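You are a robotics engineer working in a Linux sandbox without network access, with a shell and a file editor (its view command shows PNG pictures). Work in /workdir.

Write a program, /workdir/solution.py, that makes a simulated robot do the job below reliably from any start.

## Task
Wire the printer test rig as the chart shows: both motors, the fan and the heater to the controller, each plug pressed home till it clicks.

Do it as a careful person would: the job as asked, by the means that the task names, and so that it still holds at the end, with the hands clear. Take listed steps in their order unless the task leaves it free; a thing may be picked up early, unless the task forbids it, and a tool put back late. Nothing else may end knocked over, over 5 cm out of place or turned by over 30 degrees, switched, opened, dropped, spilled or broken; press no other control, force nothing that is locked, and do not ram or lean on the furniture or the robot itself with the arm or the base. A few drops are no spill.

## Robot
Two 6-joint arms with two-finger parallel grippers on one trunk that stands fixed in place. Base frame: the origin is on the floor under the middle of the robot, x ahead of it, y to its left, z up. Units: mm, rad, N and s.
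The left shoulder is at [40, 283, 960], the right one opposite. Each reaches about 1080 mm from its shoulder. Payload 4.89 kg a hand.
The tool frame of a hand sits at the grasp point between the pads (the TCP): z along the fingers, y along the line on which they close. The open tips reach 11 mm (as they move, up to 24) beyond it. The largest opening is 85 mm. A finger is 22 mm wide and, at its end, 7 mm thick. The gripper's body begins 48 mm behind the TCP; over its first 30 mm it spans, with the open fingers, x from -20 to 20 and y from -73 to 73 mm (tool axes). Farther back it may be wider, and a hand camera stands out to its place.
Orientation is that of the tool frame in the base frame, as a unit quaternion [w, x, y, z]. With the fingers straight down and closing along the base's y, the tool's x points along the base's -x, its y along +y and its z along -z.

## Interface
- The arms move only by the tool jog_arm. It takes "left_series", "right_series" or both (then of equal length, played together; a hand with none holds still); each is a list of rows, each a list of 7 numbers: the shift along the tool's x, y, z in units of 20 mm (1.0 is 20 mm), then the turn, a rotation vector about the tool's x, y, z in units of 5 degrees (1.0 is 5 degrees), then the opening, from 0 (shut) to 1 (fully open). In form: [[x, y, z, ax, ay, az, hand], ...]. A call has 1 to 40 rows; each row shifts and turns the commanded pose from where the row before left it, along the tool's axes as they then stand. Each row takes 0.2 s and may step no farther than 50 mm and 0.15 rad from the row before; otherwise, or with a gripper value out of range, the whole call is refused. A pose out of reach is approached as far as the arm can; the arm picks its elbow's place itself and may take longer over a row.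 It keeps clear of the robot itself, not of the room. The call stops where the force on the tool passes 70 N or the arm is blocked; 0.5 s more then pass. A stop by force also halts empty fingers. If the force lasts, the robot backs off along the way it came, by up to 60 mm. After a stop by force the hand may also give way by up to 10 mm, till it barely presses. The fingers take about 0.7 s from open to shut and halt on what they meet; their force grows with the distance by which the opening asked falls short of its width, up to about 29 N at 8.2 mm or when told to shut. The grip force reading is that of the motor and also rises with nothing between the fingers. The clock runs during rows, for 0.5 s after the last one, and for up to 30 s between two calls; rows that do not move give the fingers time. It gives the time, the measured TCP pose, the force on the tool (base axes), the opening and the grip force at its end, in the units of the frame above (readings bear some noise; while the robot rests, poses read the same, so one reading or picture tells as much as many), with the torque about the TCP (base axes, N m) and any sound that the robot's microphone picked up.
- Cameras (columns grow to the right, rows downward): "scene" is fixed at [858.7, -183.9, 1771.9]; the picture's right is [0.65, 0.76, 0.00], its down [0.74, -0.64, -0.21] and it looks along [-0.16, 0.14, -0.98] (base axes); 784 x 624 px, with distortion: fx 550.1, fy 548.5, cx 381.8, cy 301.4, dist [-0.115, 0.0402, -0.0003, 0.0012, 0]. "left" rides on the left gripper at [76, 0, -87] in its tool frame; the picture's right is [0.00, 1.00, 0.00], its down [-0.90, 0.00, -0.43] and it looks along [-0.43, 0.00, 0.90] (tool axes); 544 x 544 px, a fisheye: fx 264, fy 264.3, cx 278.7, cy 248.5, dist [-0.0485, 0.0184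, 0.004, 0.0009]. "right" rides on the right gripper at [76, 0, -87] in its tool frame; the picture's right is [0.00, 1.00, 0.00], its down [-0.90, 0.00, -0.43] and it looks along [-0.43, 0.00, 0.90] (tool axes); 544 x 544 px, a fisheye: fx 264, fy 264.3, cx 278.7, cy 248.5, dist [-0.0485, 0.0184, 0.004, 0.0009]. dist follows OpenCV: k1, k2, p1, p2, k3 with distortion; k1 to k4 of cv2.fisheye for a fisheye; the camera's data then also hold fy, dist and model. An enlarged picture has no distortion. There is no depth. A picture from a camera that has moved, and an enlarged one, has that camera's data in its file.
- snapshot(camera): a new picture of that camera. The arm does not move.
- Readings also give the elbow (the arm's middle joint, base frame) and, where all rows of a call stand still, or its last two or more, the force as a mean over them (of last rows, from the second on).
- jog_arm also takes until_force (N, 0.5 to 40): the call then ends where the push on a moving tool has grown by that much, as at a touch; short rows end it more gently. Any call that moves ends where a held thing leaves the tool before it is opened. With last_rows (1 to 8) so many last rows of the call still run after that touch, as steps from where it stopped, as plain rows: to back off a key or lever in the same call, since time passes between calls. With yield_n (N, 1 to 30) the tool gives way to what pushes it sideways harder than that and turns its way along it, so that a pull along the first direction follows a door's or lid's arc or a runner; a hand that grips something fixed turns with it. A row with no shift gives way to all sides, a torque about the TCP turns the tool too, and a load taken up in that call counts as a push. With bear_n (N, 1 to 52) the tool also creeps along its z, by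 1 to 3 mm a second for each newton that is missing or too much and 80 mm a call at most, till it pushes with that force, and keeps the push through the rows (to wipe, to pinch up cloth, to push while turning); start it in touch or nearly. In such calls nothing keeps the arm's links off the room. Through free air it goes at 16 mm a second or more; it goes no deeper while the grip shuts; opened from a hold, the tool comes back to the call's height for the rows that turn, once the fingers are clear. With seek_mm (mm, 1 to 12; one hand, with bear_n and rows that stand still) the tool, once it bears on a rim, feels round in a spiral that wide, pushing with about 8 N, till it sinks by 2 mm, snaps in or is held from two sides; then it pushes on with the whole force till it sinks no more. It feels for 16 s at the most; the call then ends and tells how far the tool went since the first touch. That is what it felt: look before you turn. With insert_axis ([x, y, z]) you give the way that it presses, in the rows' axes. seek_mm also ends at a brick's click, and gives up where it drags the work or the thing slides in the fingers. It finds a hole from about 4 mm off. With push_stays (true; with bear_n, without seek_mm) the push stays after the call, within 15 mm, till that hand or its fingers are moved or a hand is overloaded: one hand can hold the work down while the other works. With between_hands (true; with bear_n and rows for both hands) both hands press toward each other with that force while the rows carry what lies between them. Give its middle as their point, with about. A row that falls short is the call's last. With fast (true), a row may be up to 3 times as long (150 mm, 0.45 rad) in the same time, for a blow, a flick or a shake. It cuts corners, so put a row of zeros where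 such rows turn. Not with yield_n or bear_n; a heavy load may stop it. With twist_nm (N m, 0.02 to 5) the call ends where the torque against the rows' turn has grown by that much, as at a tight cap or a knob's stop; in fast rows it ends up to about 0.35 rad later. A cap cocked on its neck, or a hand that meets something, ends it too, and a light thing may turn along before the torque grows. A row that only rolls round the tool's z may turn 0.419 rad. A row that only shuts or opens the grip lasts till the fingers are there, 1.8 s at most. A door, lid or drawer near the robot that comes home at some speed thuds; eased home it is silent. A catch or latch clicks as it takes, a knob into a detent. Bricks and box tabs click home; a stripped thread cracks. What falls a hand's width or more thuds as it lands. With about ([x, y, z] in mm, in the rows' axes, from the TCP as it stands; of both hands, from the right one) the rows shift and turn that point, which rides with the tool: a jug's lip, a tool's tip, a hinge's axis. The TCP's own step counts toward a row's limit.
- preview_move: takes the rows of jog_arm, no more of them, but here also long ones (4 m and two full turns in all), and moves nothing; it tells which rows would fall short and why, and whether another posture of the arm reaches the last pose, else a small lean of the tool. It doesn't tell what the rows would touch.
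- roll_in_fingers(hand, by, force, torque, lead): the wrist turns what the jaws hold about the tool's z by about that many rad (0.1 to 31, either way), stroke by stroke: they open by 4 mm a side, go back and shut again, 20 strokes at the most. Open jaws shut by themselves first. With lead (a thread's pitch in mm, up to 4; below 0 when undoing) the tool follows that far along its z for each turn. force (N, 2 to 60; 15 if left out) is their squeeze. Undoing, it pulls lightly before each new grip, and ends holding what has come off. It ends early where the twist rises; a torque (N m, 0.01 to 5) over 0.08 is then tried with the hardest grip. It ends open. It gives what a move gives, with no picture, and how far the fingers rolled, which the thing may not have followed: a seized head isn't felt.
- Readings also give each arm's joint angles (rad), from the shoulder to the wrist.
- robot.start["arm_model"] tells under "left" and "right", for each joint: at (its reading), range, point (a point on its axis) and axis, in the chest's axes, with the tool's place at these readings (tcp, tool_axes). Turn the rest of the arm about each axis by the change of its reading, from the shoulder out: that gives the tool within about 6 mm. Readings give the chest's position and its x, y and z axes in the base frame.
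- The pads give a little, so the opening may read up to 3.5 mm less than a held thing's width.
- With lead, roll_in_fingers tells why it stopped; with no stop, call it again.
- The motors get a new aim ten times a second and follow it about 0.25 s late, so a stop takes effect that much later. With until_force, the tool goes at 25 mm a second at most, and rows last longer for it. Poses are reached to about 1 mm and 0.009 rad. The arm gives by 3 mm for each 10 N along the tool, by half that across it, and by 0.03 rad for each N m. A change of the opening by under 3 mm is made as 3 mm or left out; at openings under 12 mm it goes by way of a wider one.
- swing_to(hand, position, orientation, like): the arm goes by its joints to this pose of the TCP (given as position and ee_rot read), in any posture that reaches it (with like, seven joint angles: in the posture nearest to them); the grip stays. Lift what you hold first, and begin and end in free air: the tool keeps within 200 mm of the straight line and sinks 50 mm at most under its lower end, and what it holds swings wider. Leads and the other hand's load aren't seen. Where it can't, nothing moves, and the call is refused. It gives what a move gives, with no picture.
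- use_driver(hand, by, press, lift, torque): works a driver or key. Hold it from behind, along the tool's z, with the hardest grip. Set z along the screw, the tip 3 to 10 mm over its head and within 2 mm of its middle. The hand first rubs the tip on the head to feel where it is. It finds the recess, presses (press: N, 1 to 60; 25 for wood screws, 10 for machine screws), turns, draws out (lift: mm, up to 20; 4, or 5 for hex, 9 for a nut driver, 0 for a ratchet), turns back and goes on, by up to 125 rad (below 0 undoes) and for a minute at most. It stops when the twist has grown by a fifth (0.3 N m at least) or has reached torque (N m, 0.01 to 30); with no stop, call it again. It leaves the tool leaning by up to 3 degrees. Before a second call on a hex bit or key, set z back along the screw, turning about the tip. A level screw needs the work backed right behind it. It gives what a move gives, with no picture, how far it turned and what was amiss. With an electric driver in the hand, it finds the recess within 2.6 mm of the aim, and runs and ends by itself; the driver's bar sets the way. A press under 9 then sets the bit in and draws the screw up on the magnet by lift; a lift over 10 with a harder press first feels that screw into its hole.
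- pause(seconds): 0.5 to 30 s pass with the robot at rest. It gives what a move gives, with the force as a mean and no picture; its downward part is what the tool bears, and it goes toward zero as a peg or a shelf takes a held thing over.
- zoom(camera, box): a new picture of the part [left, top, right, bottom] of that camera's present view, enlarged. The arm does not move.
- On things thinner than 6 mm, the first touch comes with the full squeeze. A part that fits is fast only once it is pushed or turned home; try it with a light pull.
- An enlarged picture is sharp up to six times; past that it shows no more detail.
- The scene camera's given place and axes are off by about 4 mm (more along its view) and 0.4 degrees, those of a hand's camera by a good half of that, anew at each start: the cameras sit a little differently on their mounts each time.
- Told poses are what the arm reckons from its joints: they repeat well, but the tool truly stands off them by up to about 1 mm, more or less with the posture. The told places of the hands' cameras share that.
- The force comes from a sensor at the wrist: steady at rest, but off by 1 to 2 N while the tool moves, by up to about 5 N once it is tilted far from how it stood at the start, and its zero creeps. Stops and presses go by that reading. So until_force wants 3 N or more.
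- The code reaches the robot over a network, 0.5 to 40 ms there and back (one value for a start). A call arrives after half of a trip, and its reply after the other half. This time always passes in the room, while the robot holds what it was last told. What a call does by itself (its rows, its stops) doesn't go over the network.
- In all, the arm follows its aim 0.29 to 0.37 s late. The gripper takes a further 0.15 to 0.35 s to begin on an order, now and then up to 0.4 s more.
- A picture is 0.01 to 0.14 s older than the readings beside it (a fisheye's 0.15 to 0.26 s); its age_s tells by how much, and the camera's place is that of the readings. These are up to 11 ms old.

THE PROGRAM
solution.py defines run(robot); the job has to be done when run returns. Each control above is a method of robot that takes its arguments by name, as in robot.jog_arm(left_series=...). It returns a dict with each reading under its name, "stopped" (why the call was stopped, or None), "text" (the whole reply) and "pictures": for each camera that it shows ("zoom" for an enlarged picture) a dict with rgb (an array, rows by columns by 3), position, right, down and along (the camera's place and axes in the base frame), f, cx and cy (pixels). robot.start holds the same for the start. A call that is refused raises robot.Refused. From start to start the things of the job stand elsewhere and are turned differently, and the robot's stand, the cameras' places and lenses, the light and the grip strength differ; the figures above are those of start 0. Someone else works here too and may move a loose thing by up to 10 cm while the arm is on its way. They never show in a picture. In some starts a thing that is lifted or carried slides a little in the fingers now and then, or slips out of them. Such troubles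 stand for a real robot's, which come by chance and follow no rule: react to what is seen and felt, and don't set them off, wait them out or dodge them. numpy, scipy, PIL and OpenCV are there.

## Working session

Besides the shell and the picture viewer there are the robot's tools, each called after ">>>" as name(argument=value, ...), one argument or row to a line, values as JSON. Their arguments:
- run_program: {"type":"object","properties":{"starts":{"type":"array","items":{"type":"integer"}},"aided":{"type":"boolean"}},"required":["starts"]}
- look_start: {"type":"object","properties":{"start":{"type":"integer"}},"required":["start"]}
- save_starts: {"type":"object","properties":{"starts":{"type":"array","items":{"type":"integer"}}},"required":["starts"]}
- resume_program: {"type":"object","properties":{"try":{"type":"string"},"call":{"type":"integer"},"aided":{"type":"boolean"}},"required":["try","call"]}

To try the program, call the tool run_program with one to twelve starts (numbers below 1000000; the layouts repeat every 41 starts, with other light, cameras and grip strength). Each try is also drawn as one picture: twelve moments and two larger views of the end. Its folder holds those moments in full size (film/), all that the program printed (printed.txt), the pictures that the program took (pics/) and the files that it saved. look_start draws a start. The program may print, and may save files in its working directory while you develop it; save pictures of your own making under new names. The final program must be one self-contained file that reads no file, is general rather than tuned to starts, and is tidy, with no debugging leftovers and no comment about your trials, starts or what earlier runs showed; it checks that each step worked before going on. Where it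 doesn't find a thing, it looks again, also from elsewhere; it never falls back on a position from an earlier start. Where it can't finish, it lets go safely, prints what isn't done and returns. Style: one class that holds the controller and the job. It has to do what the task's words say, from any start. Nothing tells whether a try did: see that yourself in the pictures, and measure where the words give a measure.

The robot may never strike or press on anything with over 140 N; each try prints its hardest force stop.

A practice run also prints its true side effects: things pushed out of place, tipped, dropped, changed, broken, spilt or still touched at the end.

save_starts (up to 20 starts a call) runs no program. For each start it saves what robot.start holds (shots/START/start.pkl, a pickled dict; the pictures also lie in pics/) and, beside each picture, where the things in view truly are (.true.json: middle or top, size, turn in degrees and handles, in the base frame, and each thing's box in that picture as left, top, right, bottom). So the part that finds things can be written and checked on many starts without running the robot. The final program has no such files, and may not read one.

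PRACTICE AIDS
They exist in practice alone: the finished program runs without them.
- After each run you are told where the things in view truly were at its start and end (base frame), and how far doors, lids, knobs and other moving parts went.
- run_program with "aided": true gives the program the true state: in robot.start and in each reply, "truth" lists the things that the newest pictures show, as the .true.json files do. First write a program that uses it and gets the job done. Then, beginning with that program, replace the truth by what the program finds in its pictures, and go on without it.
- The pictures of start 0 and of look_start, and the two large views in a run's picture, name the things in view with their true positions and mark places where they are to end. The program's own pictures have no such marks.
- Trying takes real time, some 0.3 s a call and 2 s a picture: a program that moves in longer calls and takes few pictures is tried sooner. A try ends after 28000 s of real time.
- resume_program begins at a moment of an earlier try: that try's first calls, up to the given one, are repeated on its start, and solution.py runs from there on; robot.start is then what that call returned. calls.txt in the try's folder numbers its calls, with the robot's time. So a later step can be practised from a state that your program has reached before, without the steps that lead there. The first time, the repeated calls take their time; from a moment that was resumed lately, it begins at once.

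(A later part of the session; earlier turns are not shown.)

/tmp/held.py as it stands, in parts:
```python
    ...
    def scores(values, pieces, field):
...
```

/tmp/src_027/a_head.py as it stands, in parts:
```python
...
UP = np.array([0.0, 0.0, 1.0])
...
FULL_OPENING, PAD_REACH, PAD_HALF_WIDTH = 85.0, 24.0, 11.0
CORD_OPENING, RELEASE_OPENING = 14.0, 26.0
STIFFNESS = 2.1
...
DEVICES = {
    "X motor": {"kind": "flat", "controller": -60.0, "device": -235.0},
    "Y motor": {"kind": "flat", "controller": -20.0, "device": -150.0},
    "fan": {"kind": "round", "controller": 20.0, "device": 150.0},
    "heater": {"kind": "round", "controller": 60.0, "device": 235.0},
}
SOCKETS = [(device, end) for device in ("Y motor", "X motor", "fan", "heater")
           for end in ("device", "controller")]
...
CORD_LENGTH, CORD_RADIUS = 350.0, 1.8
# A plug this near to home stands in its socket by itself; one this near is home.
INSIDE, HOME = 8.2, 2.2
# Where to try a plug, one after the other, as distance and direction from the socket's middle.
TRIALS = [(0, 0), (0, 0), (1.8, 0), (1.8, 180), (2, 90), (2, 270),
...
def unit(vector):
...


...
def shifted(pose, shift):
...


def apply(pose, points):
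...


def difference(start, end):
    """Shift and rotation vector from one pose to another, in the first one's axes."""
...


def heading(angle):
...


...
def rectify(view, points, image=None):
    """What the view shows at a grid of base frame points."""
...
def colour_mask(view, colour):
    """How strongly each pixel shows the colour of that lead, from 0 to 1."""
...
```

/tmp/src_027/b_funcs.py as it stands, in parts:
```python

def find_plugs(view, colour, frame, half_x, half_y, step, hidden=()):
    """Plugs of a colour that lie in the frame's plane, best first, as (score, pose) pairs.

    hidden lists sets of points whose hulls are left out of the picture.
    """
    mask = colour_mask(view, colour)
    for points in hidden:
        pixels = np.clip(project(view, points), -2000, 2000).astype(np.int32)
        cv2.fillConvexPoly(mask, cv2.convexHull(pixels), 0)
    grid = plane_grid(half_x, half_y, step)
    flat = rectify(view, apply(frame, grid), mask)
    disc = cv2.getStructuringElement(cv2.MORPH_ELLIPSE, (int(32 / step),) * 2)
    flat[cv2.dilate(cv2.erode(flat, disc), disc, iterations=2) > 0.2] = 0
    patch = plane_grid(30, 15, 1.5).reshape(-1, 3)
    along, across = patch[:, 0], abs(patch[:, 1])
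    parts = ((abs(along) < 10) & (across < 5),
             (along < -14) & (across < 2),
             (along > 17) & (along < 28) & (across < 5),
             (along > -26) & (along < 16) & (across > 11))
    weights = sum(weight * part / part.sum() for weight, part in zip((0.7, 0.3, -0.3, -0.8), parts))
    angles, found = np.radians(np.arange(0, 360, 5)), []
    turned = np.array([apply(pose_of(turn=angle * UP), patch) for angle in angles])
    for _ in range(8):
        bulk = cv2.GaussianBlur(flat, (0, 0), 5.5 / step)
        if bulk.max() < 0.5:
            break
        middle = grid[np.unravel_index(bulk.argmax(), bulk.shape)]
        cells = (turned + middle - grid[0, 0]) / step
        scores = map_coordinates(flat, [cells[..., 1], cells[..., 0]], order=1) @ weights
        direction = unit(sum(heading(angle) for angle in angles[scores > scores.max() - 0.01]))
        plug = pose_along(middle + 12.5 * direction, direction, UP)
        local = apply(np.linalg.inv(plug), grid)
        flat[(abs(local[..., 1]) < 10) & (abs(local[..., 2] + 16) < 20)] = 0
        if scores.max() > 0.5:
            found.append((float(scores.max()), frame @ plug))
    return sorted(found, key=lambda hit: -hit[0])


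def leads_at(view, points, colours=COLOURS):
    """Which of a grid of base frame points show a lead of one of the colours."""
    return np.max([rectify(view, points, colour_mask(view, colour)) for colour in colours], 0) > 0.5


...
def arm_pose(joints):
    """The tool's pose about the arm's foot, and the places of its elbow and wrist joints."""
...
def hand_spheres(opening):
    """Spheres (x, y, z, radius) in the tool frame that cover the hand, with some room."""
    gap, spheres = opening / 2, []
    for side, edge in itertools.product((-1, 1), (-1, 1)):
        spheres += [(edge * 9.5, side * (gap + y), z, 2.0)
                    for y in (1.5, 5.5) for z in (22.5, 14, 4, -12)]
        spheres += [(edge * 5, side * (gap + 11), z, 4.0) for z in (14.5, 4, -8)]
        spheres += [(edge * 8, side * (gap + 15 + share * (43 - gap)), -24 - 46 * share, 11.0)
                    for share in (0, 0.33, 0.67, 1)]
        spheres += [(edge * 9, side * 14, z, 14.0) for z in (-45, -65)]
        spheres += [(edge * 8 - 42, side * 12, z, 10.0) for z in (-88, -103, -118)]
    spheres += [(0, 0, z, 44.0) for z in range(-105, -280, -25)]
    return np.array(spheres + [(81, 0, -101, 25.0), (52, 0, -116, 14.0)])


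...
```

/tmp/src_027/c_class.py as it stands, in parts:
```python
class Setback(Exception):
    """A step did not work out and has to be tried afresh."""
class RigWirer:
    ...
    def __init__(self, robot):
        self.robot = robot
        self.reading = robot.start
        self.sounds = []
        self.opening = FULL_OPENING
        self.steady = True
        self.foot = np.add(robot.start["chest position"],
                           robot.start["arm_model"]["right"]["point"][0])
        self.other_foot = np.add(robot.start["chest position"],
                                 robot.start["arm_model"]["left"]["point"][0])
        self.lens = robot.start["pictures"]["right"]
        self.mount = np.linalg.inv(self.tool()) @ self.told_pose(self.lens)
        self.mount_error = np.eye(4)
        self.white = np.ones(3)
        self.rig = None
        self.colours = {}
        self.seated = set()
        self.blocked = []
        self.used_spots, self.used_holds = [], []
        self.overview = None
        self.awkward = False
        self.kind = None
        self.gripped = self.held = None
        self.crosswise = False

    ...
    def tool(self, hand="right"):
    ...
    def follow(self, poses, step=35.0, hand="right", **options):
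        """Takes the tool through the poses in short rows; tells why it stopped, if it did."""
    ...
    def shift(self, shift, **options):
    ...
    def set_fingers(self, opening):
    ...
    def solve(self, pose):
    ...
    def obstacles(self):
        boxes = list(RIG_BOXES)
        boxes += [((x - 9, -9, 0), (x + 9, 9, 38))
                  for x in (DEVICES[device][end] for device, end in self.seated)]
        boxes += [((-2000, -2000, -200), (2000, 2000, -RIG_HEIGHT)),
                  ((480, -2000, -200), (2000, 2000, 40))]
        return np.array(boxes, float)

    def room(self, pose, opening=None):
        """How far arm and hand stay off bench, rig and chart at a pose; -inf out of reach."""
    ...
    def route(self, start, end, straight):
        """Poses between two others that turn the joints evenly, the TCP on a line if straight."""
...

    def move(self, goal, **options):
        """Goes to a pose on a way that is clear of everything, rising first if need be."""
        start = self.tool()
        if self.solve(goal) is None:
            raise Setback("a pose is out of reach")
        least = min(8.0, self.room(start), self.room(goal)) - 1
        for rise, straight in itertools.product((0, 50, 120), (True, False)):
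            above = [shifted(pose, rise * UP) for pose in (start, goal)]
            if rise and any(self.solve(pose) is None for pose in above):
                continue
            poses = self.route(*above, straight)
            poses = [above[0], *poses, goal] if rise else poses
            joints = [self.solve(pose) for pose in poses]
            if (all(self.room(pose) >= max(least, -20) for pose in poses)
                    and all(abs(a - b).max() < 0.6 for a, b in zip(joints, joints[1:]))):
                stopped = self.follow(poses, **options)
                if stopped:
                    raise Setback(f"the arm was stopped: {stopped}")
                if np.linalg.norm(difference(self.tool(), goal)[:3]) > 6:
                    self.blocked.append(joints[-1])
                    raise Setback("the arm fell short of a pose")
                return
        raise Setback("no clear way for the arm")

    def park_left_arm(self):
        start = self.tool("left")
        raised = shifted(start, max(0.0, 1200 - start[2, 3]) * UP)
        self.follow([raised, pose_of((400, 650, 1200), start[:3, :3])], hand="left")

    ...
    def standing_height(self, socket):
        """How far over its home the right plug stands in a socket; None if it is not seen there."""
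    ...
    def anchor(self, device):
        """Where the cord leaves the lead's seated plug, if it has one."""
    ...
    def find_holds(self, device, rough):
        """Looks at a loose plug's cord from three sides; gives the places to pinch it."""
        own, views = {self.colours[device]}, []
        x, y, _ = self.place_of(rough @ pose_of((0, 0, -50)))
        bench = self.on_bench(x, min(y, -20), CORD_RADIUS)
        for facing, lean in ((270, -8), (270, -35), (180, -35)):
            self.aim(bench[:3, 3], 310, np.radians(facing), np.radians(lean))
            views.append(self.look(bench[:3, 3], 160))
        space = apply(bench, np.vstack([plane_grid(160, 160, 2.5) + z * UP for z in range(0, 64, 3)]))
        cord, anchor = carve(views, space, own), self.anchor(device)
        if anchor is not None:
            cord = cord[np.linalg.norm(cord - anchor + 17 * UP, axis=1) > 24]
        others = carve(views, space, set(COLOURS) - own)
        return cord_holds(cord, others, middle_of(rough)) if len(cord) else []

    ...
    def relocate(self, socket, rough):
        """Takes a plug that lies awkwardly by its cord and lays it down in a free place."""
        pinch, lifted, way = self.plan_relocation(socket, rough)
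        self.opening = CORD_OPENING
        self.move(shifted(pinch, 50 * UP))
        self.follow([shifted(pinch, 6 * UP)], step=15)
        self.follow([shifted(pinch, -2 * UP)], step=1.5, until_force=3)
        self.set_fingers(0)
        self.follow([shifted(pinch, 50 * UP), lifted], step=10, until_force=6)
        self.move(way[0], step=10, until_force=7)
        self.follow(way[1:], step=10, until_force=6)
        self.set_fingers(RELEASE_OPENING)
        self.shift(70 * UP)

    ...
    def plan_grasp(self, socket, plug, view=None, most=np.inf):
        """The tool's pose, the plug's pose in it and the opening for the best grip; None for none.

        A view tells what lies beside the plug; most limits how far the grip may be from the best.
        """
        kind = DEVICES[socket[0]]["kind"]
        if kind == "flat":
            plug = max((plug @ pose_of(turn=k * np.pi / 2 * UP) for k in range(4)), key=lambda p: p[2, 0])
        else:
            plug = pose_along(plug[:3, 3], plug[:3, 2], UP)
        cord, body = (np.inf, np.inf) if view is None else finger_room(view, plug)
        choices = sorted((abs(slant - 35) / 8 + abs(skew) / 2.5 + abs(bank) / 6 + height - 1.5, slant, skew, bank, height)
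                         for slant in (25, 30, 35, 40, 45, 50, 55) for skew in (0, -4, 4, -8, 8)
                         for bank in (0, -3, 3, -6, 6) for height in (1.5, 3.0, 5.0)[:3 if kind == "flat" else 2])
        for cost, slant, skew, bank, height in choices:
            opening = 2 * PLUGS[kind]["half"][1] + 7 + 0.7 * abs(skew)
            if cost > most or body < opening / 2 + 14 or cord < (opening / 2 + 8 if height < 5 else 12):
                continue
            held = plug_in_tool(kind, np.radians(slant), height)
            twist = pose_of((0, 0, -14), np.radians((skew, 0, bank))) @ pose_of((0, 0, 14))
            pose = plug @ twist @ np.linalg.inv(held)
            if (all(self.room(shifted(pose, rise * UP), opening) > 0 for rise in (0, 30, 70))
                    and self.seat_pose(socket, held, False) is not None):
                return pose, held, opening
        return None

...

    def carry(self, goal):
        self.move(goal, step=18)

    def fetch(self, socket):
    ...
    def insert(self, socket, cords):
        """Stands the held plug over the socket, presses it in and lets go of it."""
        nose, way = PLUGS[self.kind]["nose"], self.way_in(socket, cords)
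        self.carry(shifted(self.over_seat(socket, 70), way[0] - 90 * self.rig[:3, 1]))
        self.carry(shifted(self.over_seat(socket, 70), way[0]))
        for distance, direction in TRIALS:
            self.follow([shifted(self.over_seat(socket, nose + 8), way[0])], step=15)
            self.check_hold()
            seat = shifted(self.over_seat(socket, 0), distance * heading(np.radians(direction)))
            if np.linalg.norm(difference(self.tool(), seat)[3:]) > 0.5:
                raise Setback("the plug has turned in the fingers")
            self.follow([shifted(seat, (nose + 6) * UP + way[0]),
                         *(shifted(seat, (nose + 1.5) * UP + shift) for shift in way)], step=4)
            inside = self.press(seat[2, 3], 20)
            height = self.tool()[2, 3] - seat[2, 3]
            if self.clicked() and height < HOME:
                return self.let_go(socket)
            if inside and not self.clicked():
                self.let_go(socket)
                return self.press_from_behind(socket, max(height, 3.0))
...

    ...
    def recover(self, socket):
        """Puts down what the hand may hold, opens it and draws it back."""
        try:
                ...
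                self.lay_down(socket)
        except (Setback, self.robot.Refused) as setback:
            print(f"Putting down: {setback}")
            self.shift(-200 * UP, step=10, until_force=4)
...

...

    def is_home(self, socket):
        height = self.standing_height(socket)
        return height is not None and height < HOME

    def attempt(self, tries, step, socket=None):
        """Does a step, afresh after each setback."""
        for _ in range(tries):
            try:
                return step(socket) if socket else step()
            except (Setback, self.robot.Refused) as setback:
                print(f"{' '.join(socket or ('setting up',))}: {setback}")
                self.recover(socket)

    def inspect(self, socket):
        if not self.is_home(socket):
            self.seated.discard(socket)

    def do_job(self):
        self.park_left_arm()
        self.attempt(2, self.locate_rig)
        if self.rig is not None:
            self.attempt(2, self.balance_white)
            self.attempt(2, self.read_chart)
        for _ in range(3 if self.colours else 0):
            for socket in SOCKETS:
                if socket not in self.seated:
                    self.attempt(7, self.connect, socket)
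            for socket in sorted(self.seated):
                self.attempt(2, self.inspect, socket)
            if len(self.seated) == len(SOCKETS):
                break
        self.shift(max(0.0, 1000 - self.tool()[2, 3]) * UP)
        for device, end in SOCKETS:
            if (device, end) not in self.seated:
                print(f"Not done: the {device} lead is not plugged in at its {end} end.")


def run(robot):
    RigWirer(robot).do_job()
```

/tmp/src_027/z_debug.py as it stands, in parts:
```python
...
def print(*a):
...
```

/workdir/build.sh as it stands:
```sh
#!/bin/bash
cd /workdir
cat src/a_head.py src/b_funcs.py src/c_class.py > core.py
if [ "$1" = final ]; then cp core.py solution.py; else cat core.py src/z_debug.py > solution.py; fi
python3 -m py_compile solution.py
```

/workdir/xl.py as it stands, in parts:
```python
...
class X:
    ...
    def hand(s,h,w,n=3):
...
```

View /tmp/m.png

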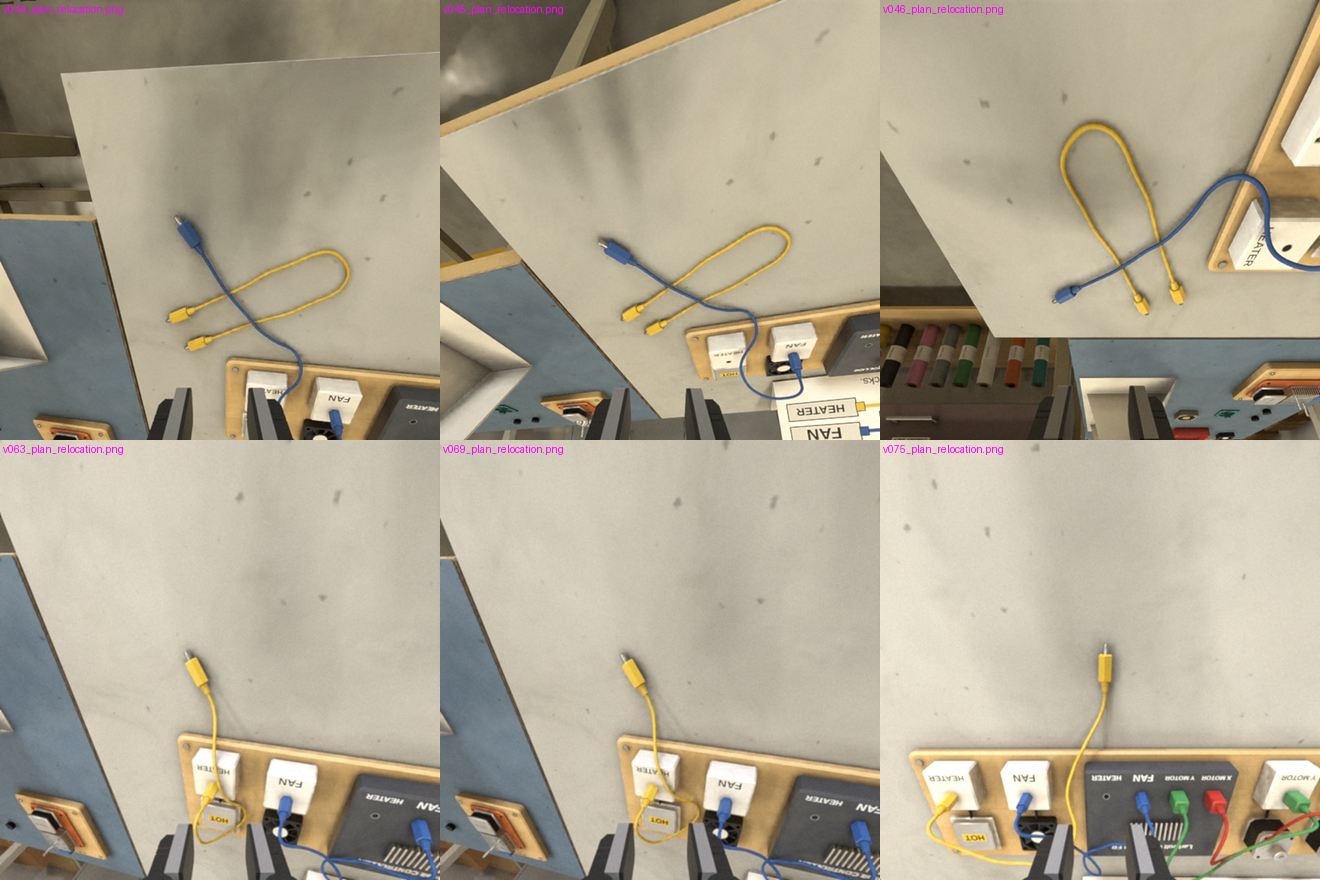

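```bash
cd /workdir && python3 - <<'E'
s=open('src/a_head.py').read()
s=s.replace("CORD_OPENING, RELEASE_OPENING = 14.0, 26.0","CORD_OPENING, RELEASE_OPENING = 19.0, 26.0")
s=s.replace('''# A plug this near to home stands in its socket by itself; one this near is home.
INSIDE, HOME = 8.2, 2.2
''','''# Heights over home under which a plug stands in its socket by itself, has latched, and sits snug.
INSIDE, LATCHED, SNUG = 8.2, 2.2, 1.3
''')
open('src/a_head.py','w').write(s)

s=open('src/b_funcs.py').read()
s=s.replace('''def find_plugs(view, colour,''','''def narrow_things(view, points, mask):
    """What a mask shows at a grid of base frame points, less all that is too wide for a lead."""
    flat, step = rectify(view, points, mask), np.linalg.norm(points[0, 1] - points[0, 0])
    disc = cv2.getStructuringElement(cv2.MORPH_ELLIPSE, (int(32 / step),) * 2)
    return flat * (cv2.dilate(cv2.erode(flat, disc), disc, iterations=2) <= 0.2)


def find_plugs(view, colour,''')
s=s.replace('''    flat = rectify(view, apply(frame, grid), mask)
    disc = cv2.getStructuringElement(cv2.MORPH_ELLIPSE, (int(32 / step),) * 2)
    flat[cv2.dilate(cv2.erode(flat, disc), disc, iterations=2) > 0.2] = 0
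''','''    flat = narrow_things(view, apply(frame, grid), mask)
''')
s=s.replace('''        direction = unit(sum(heading(angle) for angle in angles[scores > scores.max() - 0.01]))
''','''        best = (scores > scores.max() - 0.01) & (np.cos(angles - angles[scores.argmax()]) > 0.5)
        direction = unit(sum(heading(angle) for angle in angles[best]))
''')
s=s.replace('''    return np.max([rectify(view, points, colour_mask(view, colour)) for colour in colours], 0) > 0.5''',
'''    return np.any([narrow_things(view, points, colour_mask(view, colour)) > 0.5
                   for colour in colours], 0)''')
s=s.replace("[(81, 0, -101, 25.0),","[(81, 0, -101, 23.0),")
open('src/b_funcs.py','w').write(s)

s=open('src/c_class.py').read()
s=s.replace('''        boxes += [((x - 9, -9, 0), (x + 9, 9, 38))
                  for x in (DEVICES[device][end] for device, end in self.seated)]
''','''        boxes += [((DEVICES[device][end] - half, -half, 0), (DEVICES[device][end] + half, half, top))
                  for device, end in self.seated for half, top in ((9, 25), (4, 36))]
''')
old=s[s.index('    def move(self'):s.index('    def park_left_arm')]
new='''    def ways_to(self, goal):
        """Yields ways to a pose: directly, rising first, and by way of an upright hand."""
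        start = self.tool()
        for rise, straight in itertools.product((0, 50, 120), (True, False)):
            above = [shifted(pose, rise * UP) for pose in (start, goal)]
            if not rise:
                yield self.route(start, goal, straight)
            elif all(self.solve(pose) is not None for pose in above):
                yield [above[0], *self.route(*above, straight), goal]
        upright = [shifted(arm_pose([joints[0], 0.5, 1.3, 1.8, np.pi / 2, joints[5]])[0], self.foot)
                   for joints in (self.joints(), self.solve(goal))]
        if all(self.solve(pose) is not None for pose in upright):
            yield [pose for first, last in zip([start, *upright], [*upright, goal])
                   for pose in self.route(first, last, False)]

    def move(self, goal, anchor=None, leash=CORD_LENGTH, **options):
        """Goes to a pose on a way that is clear of everything and within leash of the anchor."""
        start = self.tool()
        if self.solve(goal) is None:
            raise Setback("a pose is out of reach")
        least = max(min(8.0, self.room(start), self.room(goal)) - 1, -20)
        for poses in self.ways_to(goal):
            joints = [self.solve(pose) for pose in poses]
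            if any(self.room(pose) < least for pose in poses) or abs(np.diff(joints, axis=0)).max(initial=0) > 0.6:
                continue
            if anchor is not None:
                spans = [np.linalg.norm(pose[:3, 3] - anchor) for pose in (start, *poses)]
                if max(spans) > max(leash - 20, spans[0] + 5, spans[-1] + 5):
                    continue
            stopped = self.follow(poses, **options)
            if stopped:
                raise Setback(f"the arm was stopped: {stopped}")
            if np.linalg.norm(difference(self.tool(), goal)[:3]) > 6:
                self.blocked.append(joints[-1])
                raise Setback("the arm fell short of a pose")
            return
        raise Setback("no clear way for the arm")

'''
s=s.replace(old,new)
s=s.replace('''    def carry(self, goal):
        self.move(goal, step=18)
''','''    def carry(self, socket, goal):
        self.move(goal, self.anchor(socket[0]), step=18)
''')
s=s.replace("self.carry(shifted(","self.carry(socket, shifted(")
s=s.replace("    def move(self, goal, anchor=None, leash=CORD_LENGTH, **options):\n        \"\"\"Goes to a pose on a way that is clear of everything and within leash of the anchor.\"\"\"",
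 "    def move(self, goal, anchor=None, **options):\n        \"\"\"Goes to a pose on a way that is clear of everything and within a cord's reach of the anchor.\"\"\"")
s=s.replace("max(leash - 20,","max(CORD_LENGTH - 20,")
s=s.replace("for z in range(0, 64, 3)]))","for z in range(0, 85, 3)]))")
s=s.replace('''            cord = cord[np.linalg.norm(cord - anchor + 17 * UP, axis=1) > 24]''','''            cord = cord[np.linalg.norm(cord - anchor, axis=1) > 50]''')
s=s.replace('''        self.set_fingers(0)
        self.follow([shifted(pinch, 50 * UP), lifted]''','''        self.set_fingers(0)
        if self.reading["right_gripper_width"] < 1:
            raise Setback("the fingers missed the cord")
        self.follow([shifted(pinch, 50 * UP), lifted]''')
s=s.replace("abs(slant - 35) / 8","abs(slant - (31 if kind == \"flat\" else 35)) / 8")
s=s.replace("height < HOME:\n                return self.let_go","height < LATCHED:\n                return self.let_go")
old=s[s.index('    def is_home(self'):s.index('def run(robot)')]
new='''    def is_home(self, socket):
        height = self.standing_height(socket)
        return height is not None and height < LATCHED

    def inspect(self, socket):
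        """Looks whether a plug is still home; one that has worked up a little is pressed once more."""
        height = self.standing_height(socket)
        if height is None or height > (LATCHED if socket in self.pressed_again else SNUG):
            self.seated.discard(socket)
            self.pressed_again.add(socket)

    def attempt(self, tries, step, socket=None):
        """Does a step, afresh after each setback."""
        for _ in range(tries):
            try:
                return step(socket) if socket else step()
            except self.setbacks as setback:
                print(f"{' '.join(socket or ('setting up',))}: {setback}")
                self.recover(socket)

    def do_job(self):
        self.park_left_arm()
        self.attempt(2, self.locate_rig)
        if self.rig is not None:
            self.attempt(2, self.balance_white)
            self.attempt(2, self.read_chart)
        for _ in range(4 if self.colours else 0):
            for socket in SOCKETS:
                if socket not in self.seated:
                    self.attempt(6, self.connect, socket)
            for socket in sorted(self.seated):
                self.attempt(2, self.inspect, socket)
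            if len(self.seated) == len(SOCKETS):
                break
        self.shift((-60, -100, max(0.0, 1030 - self.tool()[2, 3])))
        for device, end in SOCKETS:
            if (device, end) not in self.seated:
                print(f"Not done: the {device} lead is not plugged in at its {end} end.")


'''
s=s.replace(old,new)
s=s.replace("        except (Setback, self.robot.Refused) as setback:\n            print(f\"Putting","        except self.setbacks as setback:\n            print(f\"Putting")
s=s.replace("        self.robot = robot\n","        self.robot = robot\n        self.setbacks = (Setback, robot.Refused, np.linalg.LinAlgError)\n")
s=s.replace("        self.seated = set()\n","        self.seated, self.pressed_again = set(), set()\n")
open('src/c_class.py','w').write(s)
E
./build.sh; python3 /tmp/t2.py "(('028_start41',(44,45,46),42,('fan','controller')),('019_start10',(51,52,53),48,('heater','device')),('019_start15',(33,34,35),30,('Y motor','controller')))" | cut -c1-260 | head -20
```

```text
cord 667 holds 91 [(array([985., -77., 746.]), 42), (array([987., -78., 745.]), 42), (array([985., -75., 746.]), 44)]
  reach [985.3 -76.5 741.2]
  spots 8 41.75492230883473
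P[1014.1 -121.4  748.2]z[ 57 -82   0]x[  0   0 100] 
  P[976.2 -69.8 765.1]z[ 61 -46 -64]x[ 52 -38  77] P[989.4 -90.8 841.8]z[ 61 -46 -64]x[ 52 -38  77] ['P[930.1 -97.1 848.8]z[ 76  -7 -64]x[64 -6 77]', 'P[927.9 -95.9 795.1]z[ 76  -7 -64]x[64 -6 77]', 'P[912.1 -86.7 772.1]z[ 76  -7 -64]x[64 -6 77]'] [array([ 959
cord 1343 holds 292 [(array([959., 127., 745.]), 91), (array([956., 126., 745.]), 91), (array([957., 126., 745.]), 92)]
  reach [956.5 125.7 741. ]
  spots 8 91.03380825793228
P[1024.2  166.1  748. ]z[ 99 -13   0]x[  0   0 100] 
  P[949.7 116.7 764.8]z[ 46  61 -64]x[38 52 77] P[949.7 116.7 890.8]z[ 46  61 -64]x[38 52 77] ['P[909.1 -19.5 897.8]z[ 76  -7 -64]x[64 -6 77]', 'P[894.1 -10.8 809.6]z[ 76  -7 -64]x[64 -6 77]', 'P[869.6   3.3 771.8]z[ 76  -7 -64]x[64 -6 77]'] [array([959.7, -43
cord 469 holds 44 [(array([511., 116., 761.]), 53), (array([515., 114., 758.]), 60), (array([510., 116., 761.]), 49)]
  reach [504.5  35.7 765.3]
  spots 8 143.05078350149645
P[474.5 118.2 748. ]z[-100   -4    0]x[  0   0 100] 
  P[504.5  35.7 789.3]z[   0    0 -100]x[19 98  0] P[493.7  85.5 959.3]z[   0    0 -100]x[19 98  0] ['P[582.8 -45.8 942. ]z[   0    0 -100]x[ 87 -50   0]', 'P[540. -21. 823.]z[   0    0 -100]x[ 87 -50   0]', 'P[506.5  -1.7 772. ]z[   0    0 -100]x[ 87 -50   0]
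```

```bash
cd /workdir && ./build.sh && wc -l src/*.py solution.py
```

```text
   320 src/a_head.py
   250 src/b_funcs.py
   778 src/c_class.py
    84 src/z_debug.py
  1432 solution.py
  2864 total
```

```bash
cd /workdir && cat src/a_head.py
```

```text
"""Wires the printer test rig with the right arm, guided by its hand camera.

Each plug is gripped on the bench from behind at a slant, stood upright over its socket
and pressed in till it clicks. Units are mm, rad and N; a pose is a 4x4 matrix.

Rig frame: origin on the controller's top in the middle of the socket row, x along the row
toward the heater, y toward the chart, z up.
Plug frame: origin in the middle of the body's front face, z toward the tip, x along the
long side of a flat nose.
"""
import itertools

import cv2
import numpy as np
from scipy.ndimage import map_coordinates
from scipy.optimize import least_squares, minimize
from scipy.sparse.csgraph import dijkstra, minimum_spanning_tree
from scipy.spatial.distance import cdist
from scipy.spatial.transform import Rotation

UP = np.array([0.0, 0.0, 1.0])

# The arm and its hand.
UPPER_ARM, FOREARM, SIDE_STEP, WRIST_LINK, HAND_LENGTH = 425.0, 392.0, 134.0, 100.0, 242.0
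FULL_OPENING, PAD_REACH, PAD_HALF_WIDTH = 85.0, 24.0, 11.0
CORD_OPENING, RELEASE_OPENING = 19.0, 26.0
STIFFNESS = 2.1

# The rig, in its own frame. The chart's rows run in the order of DEVICES.
BENCH_HEIGHT, RIG_HEIGHT = 740.0, 40.0
DEVICES = {
    "X motor": {"kind": "flat", "controller": -60.0, "device": -235.0},
    "Y motor": {"kind": "flat", "controller": -20.0, "device": -150.0},
    "fan": {"kind": "round", "controller": 20.0, "device": 150.0},
    "heater": {"kind": "round", "controller": 60.0, "device": 235.0},
}
SOCKETS = [(device, end) for device in ("Y motor", "X motor", "fan", "heater")
           for end in ("device", "controller")]
RIG_BOXES = [
    ((-287, -42, -40), (287, 122, -29)),
    ((-84, -31, -40), (84, 96, 0)),
    ((-36, 30, 0), (36, 64, 12)),
    *(((x - 25, -31, -40), (x + 25, 21, 0)) for x in (-235, -150, 150, 235)),
    *(((x - 24, 48, -40), (x + 24, 100, 32)) for x in (-235, -150)),
    *(((x - 27, 46, -40), (x + 27, 102, 2)) for x in (150, 235)),
]
HOT_LABEL = [(x, y, z) for x in (212, 258) for y in (58, 90) for z in (-22, 2)]
CHART_FOOT, CHART_SLOPE, CHART_TOP = 140.0, 0.48, 240.0

# The plugs: half sizes of the body, the axis's height when lying, and lengths along the axis.
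PLUGS = {
    "flat": {"half": (7.5, 8.0), "lying": 7.7, "body": 24.0, "nose": 13.0},
    "round": {"half": (6.06, 7.0), "lying": 6.1, "body": 24.0, "nose": 10.0},
}
CORD_LENGTH, CORD_RADIUS = 350.0, 1.8
# Heights over home under which a plug stands in its socket by itself, has latched, and sits snug.
INSIDE, LATCHED, SNUG = 8.2, 2.2, 1.3
# Where to try a plug, one after the other, as distance and direction from the socket's middle.
TRIALS = [(0, 0), (0, 0), (1.8, 0), (1.8, 180), (2, 90), (2, 270),
          (3.2, 45), (3.2, 225), (3.2, 135), (3.2, 315)]
# Hue range in degrees, least saturation and full chroma, once the bench is made white.
COLOURS = {
    "red": (-22, 18, 0.36, 0.26),
    "green": (85, 165, 0.2, 0.16),
    "blue": (205, 245, 0.27, 0.2),
    "yellow": (41.5, 66, 0.45, 0.36),
}


def unit(vector):
    return np.asarray(vector, float) / np.linalg.norm(vector)


def pose_of(position=(0, 0, 0), turn=(0, 0, 0)):
    """A pose from a position and a rotation vector or matrix."""
    pose = np.eye(4)
    pose[:3, :3] = turn if np.ndim(turn) == 2 else Rotation.from_rotvec(turn).as_matrix()
    pose[:3, 3] = position
    return pose


def pose_along(position, z_axis, x_hint):
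    """A pose with the given z axis whose x axis lies nearest to the hint."""
    z = unit(z_axis)
    y = unit(np.cross(z, x_hint))
    return pose_of(position, np.stack([np.cross(y, z), y, z], axis=1))


def shifted(pose, shift):
    return pose_of(shift) @ pose


def apply(pose, points):
    return np.asarray(points, float) @ pose[:3, :3].T + pose[:3, 3]


def difference(start, end):
    """Shift and rotation vector from one pose to another, in the first one's axes."""
    step = np.linalg.inv(start) @ end
    return np.r_[step[:3, 3], Rotation.from_matrix(step[:3, :3]).as_rotvec()]


def heading(angle):
    return np.array([np.cos(angle), np.sin(angle), 0.0])


def project(view, points):
    """Pixels of base frame points. A view is a picture's dict with the camera's pose added."""
    x, y, z = np.moveaxis(apply(np.linalg.inv(view["pose"]), points), -1, 0)
    if view.get("model") == "fisheye":
        radius = np.maximum(np.hypot(x, y), 1e-9)
        angle = np.arctan2(radius, z)
        scale = angle * np.polyval([*view["dist"][::-1], 1], angle ** 2) / radius
        u, v = x * scale, y * scale
    else:
        u, v = x / np.maximum(z, 1.0), y / np.maximum(z, 1.0)
        if view.get("model") == "radial":
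            k1, k2, p1, p2, k3 = view["dist"]
            r2 = np.minimum(u * u + v * v, 2.0)
            gain = np.polyval([k3, k2, k1, 1], r2)
            u, v = (u * gain + 2 * p1 * u * v + p2 * (r2 + 2 * u * u),
                    v * gain + 2 * p2 * u * v + p1 * (r2 + 2 * v * v))
    return np.stack([view["cx"] + view["f"] * u, view["cy"] + view.get("fy", view["f"]) * v], -1)


def plane_grid(half_x, half_y, step):
    """Points of the plane z = 0 round the origin; rows run along y, columns along x."""
    x, y = (np.arange(-round(half / step), round(half / step) + 1) * step
            for half in (half_x, half_y))
    return np.stack([*np.meshgrid(x, y), np.zeros((len(y), len(x)))], -1)


def rectify(view, points, image=None):
    """What the view shows at a grid of base frame points."""
    pixels = project(view, points).astype(np.float32)
    source = view["rgb"] if image is None else image
    return cv2.remap(source, pixels[..., 0], pixels[..., 1], cv2.INTER_LINEAR)


def colour_mask(view, colour):
    """How strongly each pixel shows the colour of that lead, from 0 to 1."""
    low, high, least, full = COLOURS[colour]
    rgb = cv2.GaussianBlur(view["rgb"].astype(np.float32), (0, 0), 0.8) / view["white"]
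    hue, saturation, value = cv2.split(cv2.cvtColor(rgb.astype(np.float32), cv2.COLOR_RGB2HSV))
    mask = ((hue - low) % 360 < high - low) & (saturation > least) & (saturation * value > 0.05)
    return mask * np.minimum(saturation * value / full, 1)


def ring(radius, z, count=16):
    angles = np.arange(count) * 2 * np.pi / count
    return np.stack([radius * np.sin(angles), radius * np.cos(angles), np.full(count, z)], 1)


def plug_parts(kind):
    """Corners of a plug's convex parts: body, strain relief, a stub of cord and the nose."""
    (high, wide), back = PLUGS[kind]["half"], -PLUGS[kind]["body"]
    if kind == "flat":
        edge = 1.5
        body = np.array([(sx * (high - cx), sy * (wide - cy), z + sz * cz)
                         for sx in (-1, 1) for sy in (-1, 1) for z, sz in ((0, -1), (back, 1))
                         for cx, cy, cz in edge * (1 - np.eye(3))])
        nose = np.array(list(itertools.product((-6, 6), (-4, 4), (0, 12))))
    else:
        body = np.vstack([ring(wide, 0, 6), ring(wide, back + 1.5, 6), ring(wide - 1.5, back, 6)])
        nose = np.vstack([ring(2.85, 0), ring(2.85, 8)])
    relief = np.vstack([ring(3.9, back), ring(2.7, back - 9.6)])
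    return body, relief, np.vstack([ring(2.0, back - 9), ring(3.0, back - 16)]), nose


def plug_outline(view, pose, parts):
    """Points of the plug frame on the outline that the view should show, with their normals."""
    pixels = [project(view, apply(pose, part)).astype(np.float32) for part in parts]
    orders = [cv2.convexHull(corners, returnPoints=False)[:, 0] for corners in pixels]
    points, normals = [], []
    for index in (0, 1):
        others = [pixels[k][orders[k]] for k in range(len(parts)) if k != index]
        for a, b in zip(orders[index], np.roll(orders[index], -1)):
            start, end = parts[index][a], parts[index][b]
            along = pixels[index][b] - pixels[index][a]
            count = max(1, int(np.linalg.norm(end - start) / 1.2))
            for share in (np.arange(count) + 0.5) / count:
                at = tuple(map(float, pixels[index][a] + share * along))
                if all(cv2.pointPolygonTest(hull, at, True) < -3 for hull in others):
                    points.append(start + share * (end - start))
                    normals.append(unit([along[1], -along[0]]))
    return np.array(points).reshape(-1, 3), np.array(normals).reshape(-1, 2)


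def edges_near(view, mask, pixels, normals, reach):
    """Distance along each normal to the nearest place where the mask ends; NaN for none."""
    steps = np.arange(-np.ceil(reach) - 4, np.ceil(reach) + 4.1, 0.5)
    lines = pixels[:, None] + steps[:, None] * normals[:, None]
    where = [lines[..., 1], lines[..., 0]]
    inside = map_coordinates(mask, where, order=1) > 0.5
    ends = inside[:, :-1] & ~inside[:, 1:] & (abs(steps[:-1]) <= reach)
    ends &= ((lines > 2) & (lines < np.array(mask.shape[::-1]) - 3)).all(-1)[:, 1:]
    nearest = np.where(ends, abs(steps[:-1]), np.inf).argmin(1)
    colours = np.stack([map_coordinates(view["smooth"][..., c], where, order=1) for c in range(3)])
    change = np.linalg.norm(np.diff(colours, axis=2), axis=0) ** 4 + 1e-9
    change *= abs(np.arange(len(steps) - 1) - nearest[:, None]) <= 5
    found = change @ (steps[:-1] + 0.25) / change.sum(1)
    return np.where(ends.any(1), found, np.nan)


def fit_outline(views, masks, parts, guess, spread):
    pose, matched = guess, 0.0
    for reach in (5, 4, 3, 2, 1.5, 1, 0.8, 0.8):
        rows, gaps, total = [], [], 0
        for view, mask in zip(views, masks):
            points, normals = plug_outline(view, pose, parts)
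            scale = view["f"] / np.linalg.norm(pose[:3, 3] - view["pose"][:3, 3])
            pixels = project(view, apply(pose, points))
            gap = edges_near(view, mask, pixels, normals, reach * scale) / scale
            nudged = [project(view, apply(pose @ pose_of(d[:3], d[3:]), points))
                      for d in np.eye(6) * 1e-3]
            slopes = ((np.array(nudged) - pixels) * normals).sum(-1).T / (1e-3 * scale)
            rows.append(slopes[np.isfinite(gap)])
            gaps.append(gap[np.isfinite(gap)])
            total += len(points)
        rows, gaps = np.vstack(rows), np.concatenate(gaps)
        if len(gaps) < 12:
            return guess, 0.0
        step, prior = np.zeros(6), np.diag(1 / np.asarray(spread, float) ** 2)
        for _ in range(4):
            weights = 1 / ((0.3 * reach) ** 2 + (gaps - rows @ step) ** 2) / 3
            step = np.linalg.solve((rows.T * weights) @ rows + prior,
                                   (rows.T * weights) @ gaps - prior @ difference(guess, pose))
        pose = pose @ pose_of(step[:3], step[3:])
        matched = np.sum(abs(gaps - rows @ step) < 0.45) / total
    return pose, matched


def fit_plug(views, colour, kind, guesses, spread):
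    """Fits a plug's outline to the views; gives the best pose and the share of outline matched.

    spread tells how far each of the six parts of the pose may lie from a guess. The plug is
    also tried rolled onto its next face or edge, which the pose given does not tell.
    """
    masks = [np.sign(colour_mask(view, colour)) for view in views]
    rolled = pose_of(turn=np.radians(90 if kind == "flat" else 30) * UP)
    shapes = plug_parts(kind), [apply(rolled, part) for part in plug_parts(kind)]
    return max((fit_outline(views, masks, parts, guess, spread)
                for guess in guesses for parts in shapes), key=lambda fit: fit[1])


def top_edges(kind, roll):
    """Short pieces (start, end) of the edges that a plug, rolled by an angle, shows from above."""
    def arc(radius, z):
        return [(radius * np.cos(a), radius * np.sin(a), z) for a in np.linspace(-1, 1, 5)]

    lines = [arc(3.9, -24.4), arc(2.8, -33.55), arc(2.2, -34.15)]
    lines += [[(0, side * 3.85, -25), (0, side * 2.8, -33.6)] for side in (-1, 1)]
    if kind == "flat":
        high, wide, nose_high, nose_wide, tip = (8, 7.5, 4, 6, (2, 5.5)) if roll else (7.5, 8, 6, 4, (5.5, 1.8))
        low, inner = high - 1.5, wide - 1.5
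        lines += [[(x, -y, z), (x, y, z)] for x, y, z in
                  ((*tip, 13), (low, inner, 0), (high, inner, -1.5), (high, inner, -22.5), (low, inner, -24))]
        for side in (-1, 1):
            lines += [[(high, side * inner, -2), (high, side * inner, -22)],
                      [(-low, side * 4.5, -24), (-low, side * inner, -24)],
                      [(low, side * inner, 0), (low, side * wide, -1.5), (low, side * wide, -3.5)],
                      [(nose_high, side * nose_wide, 1.5), (nose_high, side * nose_wide, 11), (tip[0], side * tip[1], 13)]]
    else:
        corners = [(np.cos(a), np.sin(a)) for a in roll + np.radians(np.arange(-150, 151, 60))
                   if np.cos(a) > -0.2]
        lines += [[(r * x, r * y, z) for x, y in corners] for r, z in ((6.3, -0.25), (6.9, -22.95), (6.15, -24))]
        lines += [[(6.9 * x, 6.9 * y, -1), (6.9 * x, 6.9 * y, -22 if x > 0.3 else -3)] for x, y in corners]
        tip = [(0, 2.85 * np.sin(a), 7.2 + 2.8 * np.cos(a)) for a in np.linspace(-1.57, 1.57, 7)]
        lines += [[(0, -2.85, 3.5), *tip, (0, 2.85, 3.5)]]
    pieces = []
    for line in lines:
        for start, end in zip(line, line[1:]):
            spacing = 2.5 if abs(end[2] - start[2]) > 5 else 1.0
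            points = np.linspace(start, end, 2 + int(np.linalg.norm(np.subtract(end, start)) / spacing))
            pieces += zip(points, points[1:])
    return np.array(pieces)


def fit_held(view, kind, guess):
    """Fits a plug between the fingers by its edges; gives its pose, its roll and their strength.

    The values sought are shifts along the line of sight, sideways and along the plug, in mm,
    then pitch and yaw in degrees.
    """
    light = np.log(view["rgb"].astype(np.float32) + 12)
    centre = guess @ pose_of((0, 0, -12))
    sight = unit(apply(np.linalg.inv(centre), view["pose"][:3, 3]))
    axes = np.array([sight, (0, 1, 0), np.cross(sight, (0, 1, 0))])

    def slopes(blur):
        dy, dx = np.gradient(cv2.GaussianBlur(light, (0, 0), blur) * blur, axis=(0, 1))
        return np.stack([(dx * dx).sum(2), -2 * (dx * dy).sum(2), (dy * dy).sum(2)], -1)

    def poses(values):
        moves = np.tile(np.eye(4), (len(values), 1, 1))
        moves[:, :3, :3] = Rotation.from_euler("yx", values[:, 3:], degrees=True).as_matrix()
        moves[:, :3, 3] = values[:, :3] @ axes
        return centre @ moves @ pose_of((0, 0, 12))

    def strength(values, pieces, field):
        moved = poses(values)
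        ends = project(view, np.einsum("nij,kej->nkei", moved[:, :3, :3], pieces) + moved[:, None, None, :3, 3])
        middle, (u, v) = ends.mean(2).astype(np.float32), (ends[:, :, 1] - ends[:, :, 0]).T
        terms = cv2.remap(field, middle[..., 0], middle[..., 1], cv2.INTER_LINEAR).T
        across = np.sqrt(abs((terms * (v * v, u * v, u * u)).sum(0)) / (u * u + v * v))
        return (across / (across + 0.1)).mean(0) - 0.0008 * values[:, 0] ** 2

    fields, fits = (slopes(2.0), slopes(1.0)), []
    grid = np.array(list(itertools.product((-4, -2, 0, 2, 4), (-0.5, 0, 0.5), np.arange(-12, 12.1, 0.5),
                                           range(-20, 21, 4), (0,))))
    for roll in np.radians((0, 90) if kind == "flat" else (0, 15, 30, 45)):
        pieces = top_edges(kind, roll)
        for values in grid[np.argsort(-strength(grid, pieces, fields[0]))[:3]]:
            for field, size in zip(fields, (1, 0.4)):
                simplex = values + size * np.vstack([np.zeros(5), np.diag([2, 0.3, 0.4, 3, 1.5])])
                fit = minimize(lambda v: -strength(v[None], pieces, field)[0], values, method="Nelder-Mead",
                               options={"initial_simplex": simplex, "xatol": 0.1})
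                values = fit.x
            fits.append((poses(values[None])[0], roll, -fit.fun))
    return max(fits, key=lambda fit: fit[2])
```

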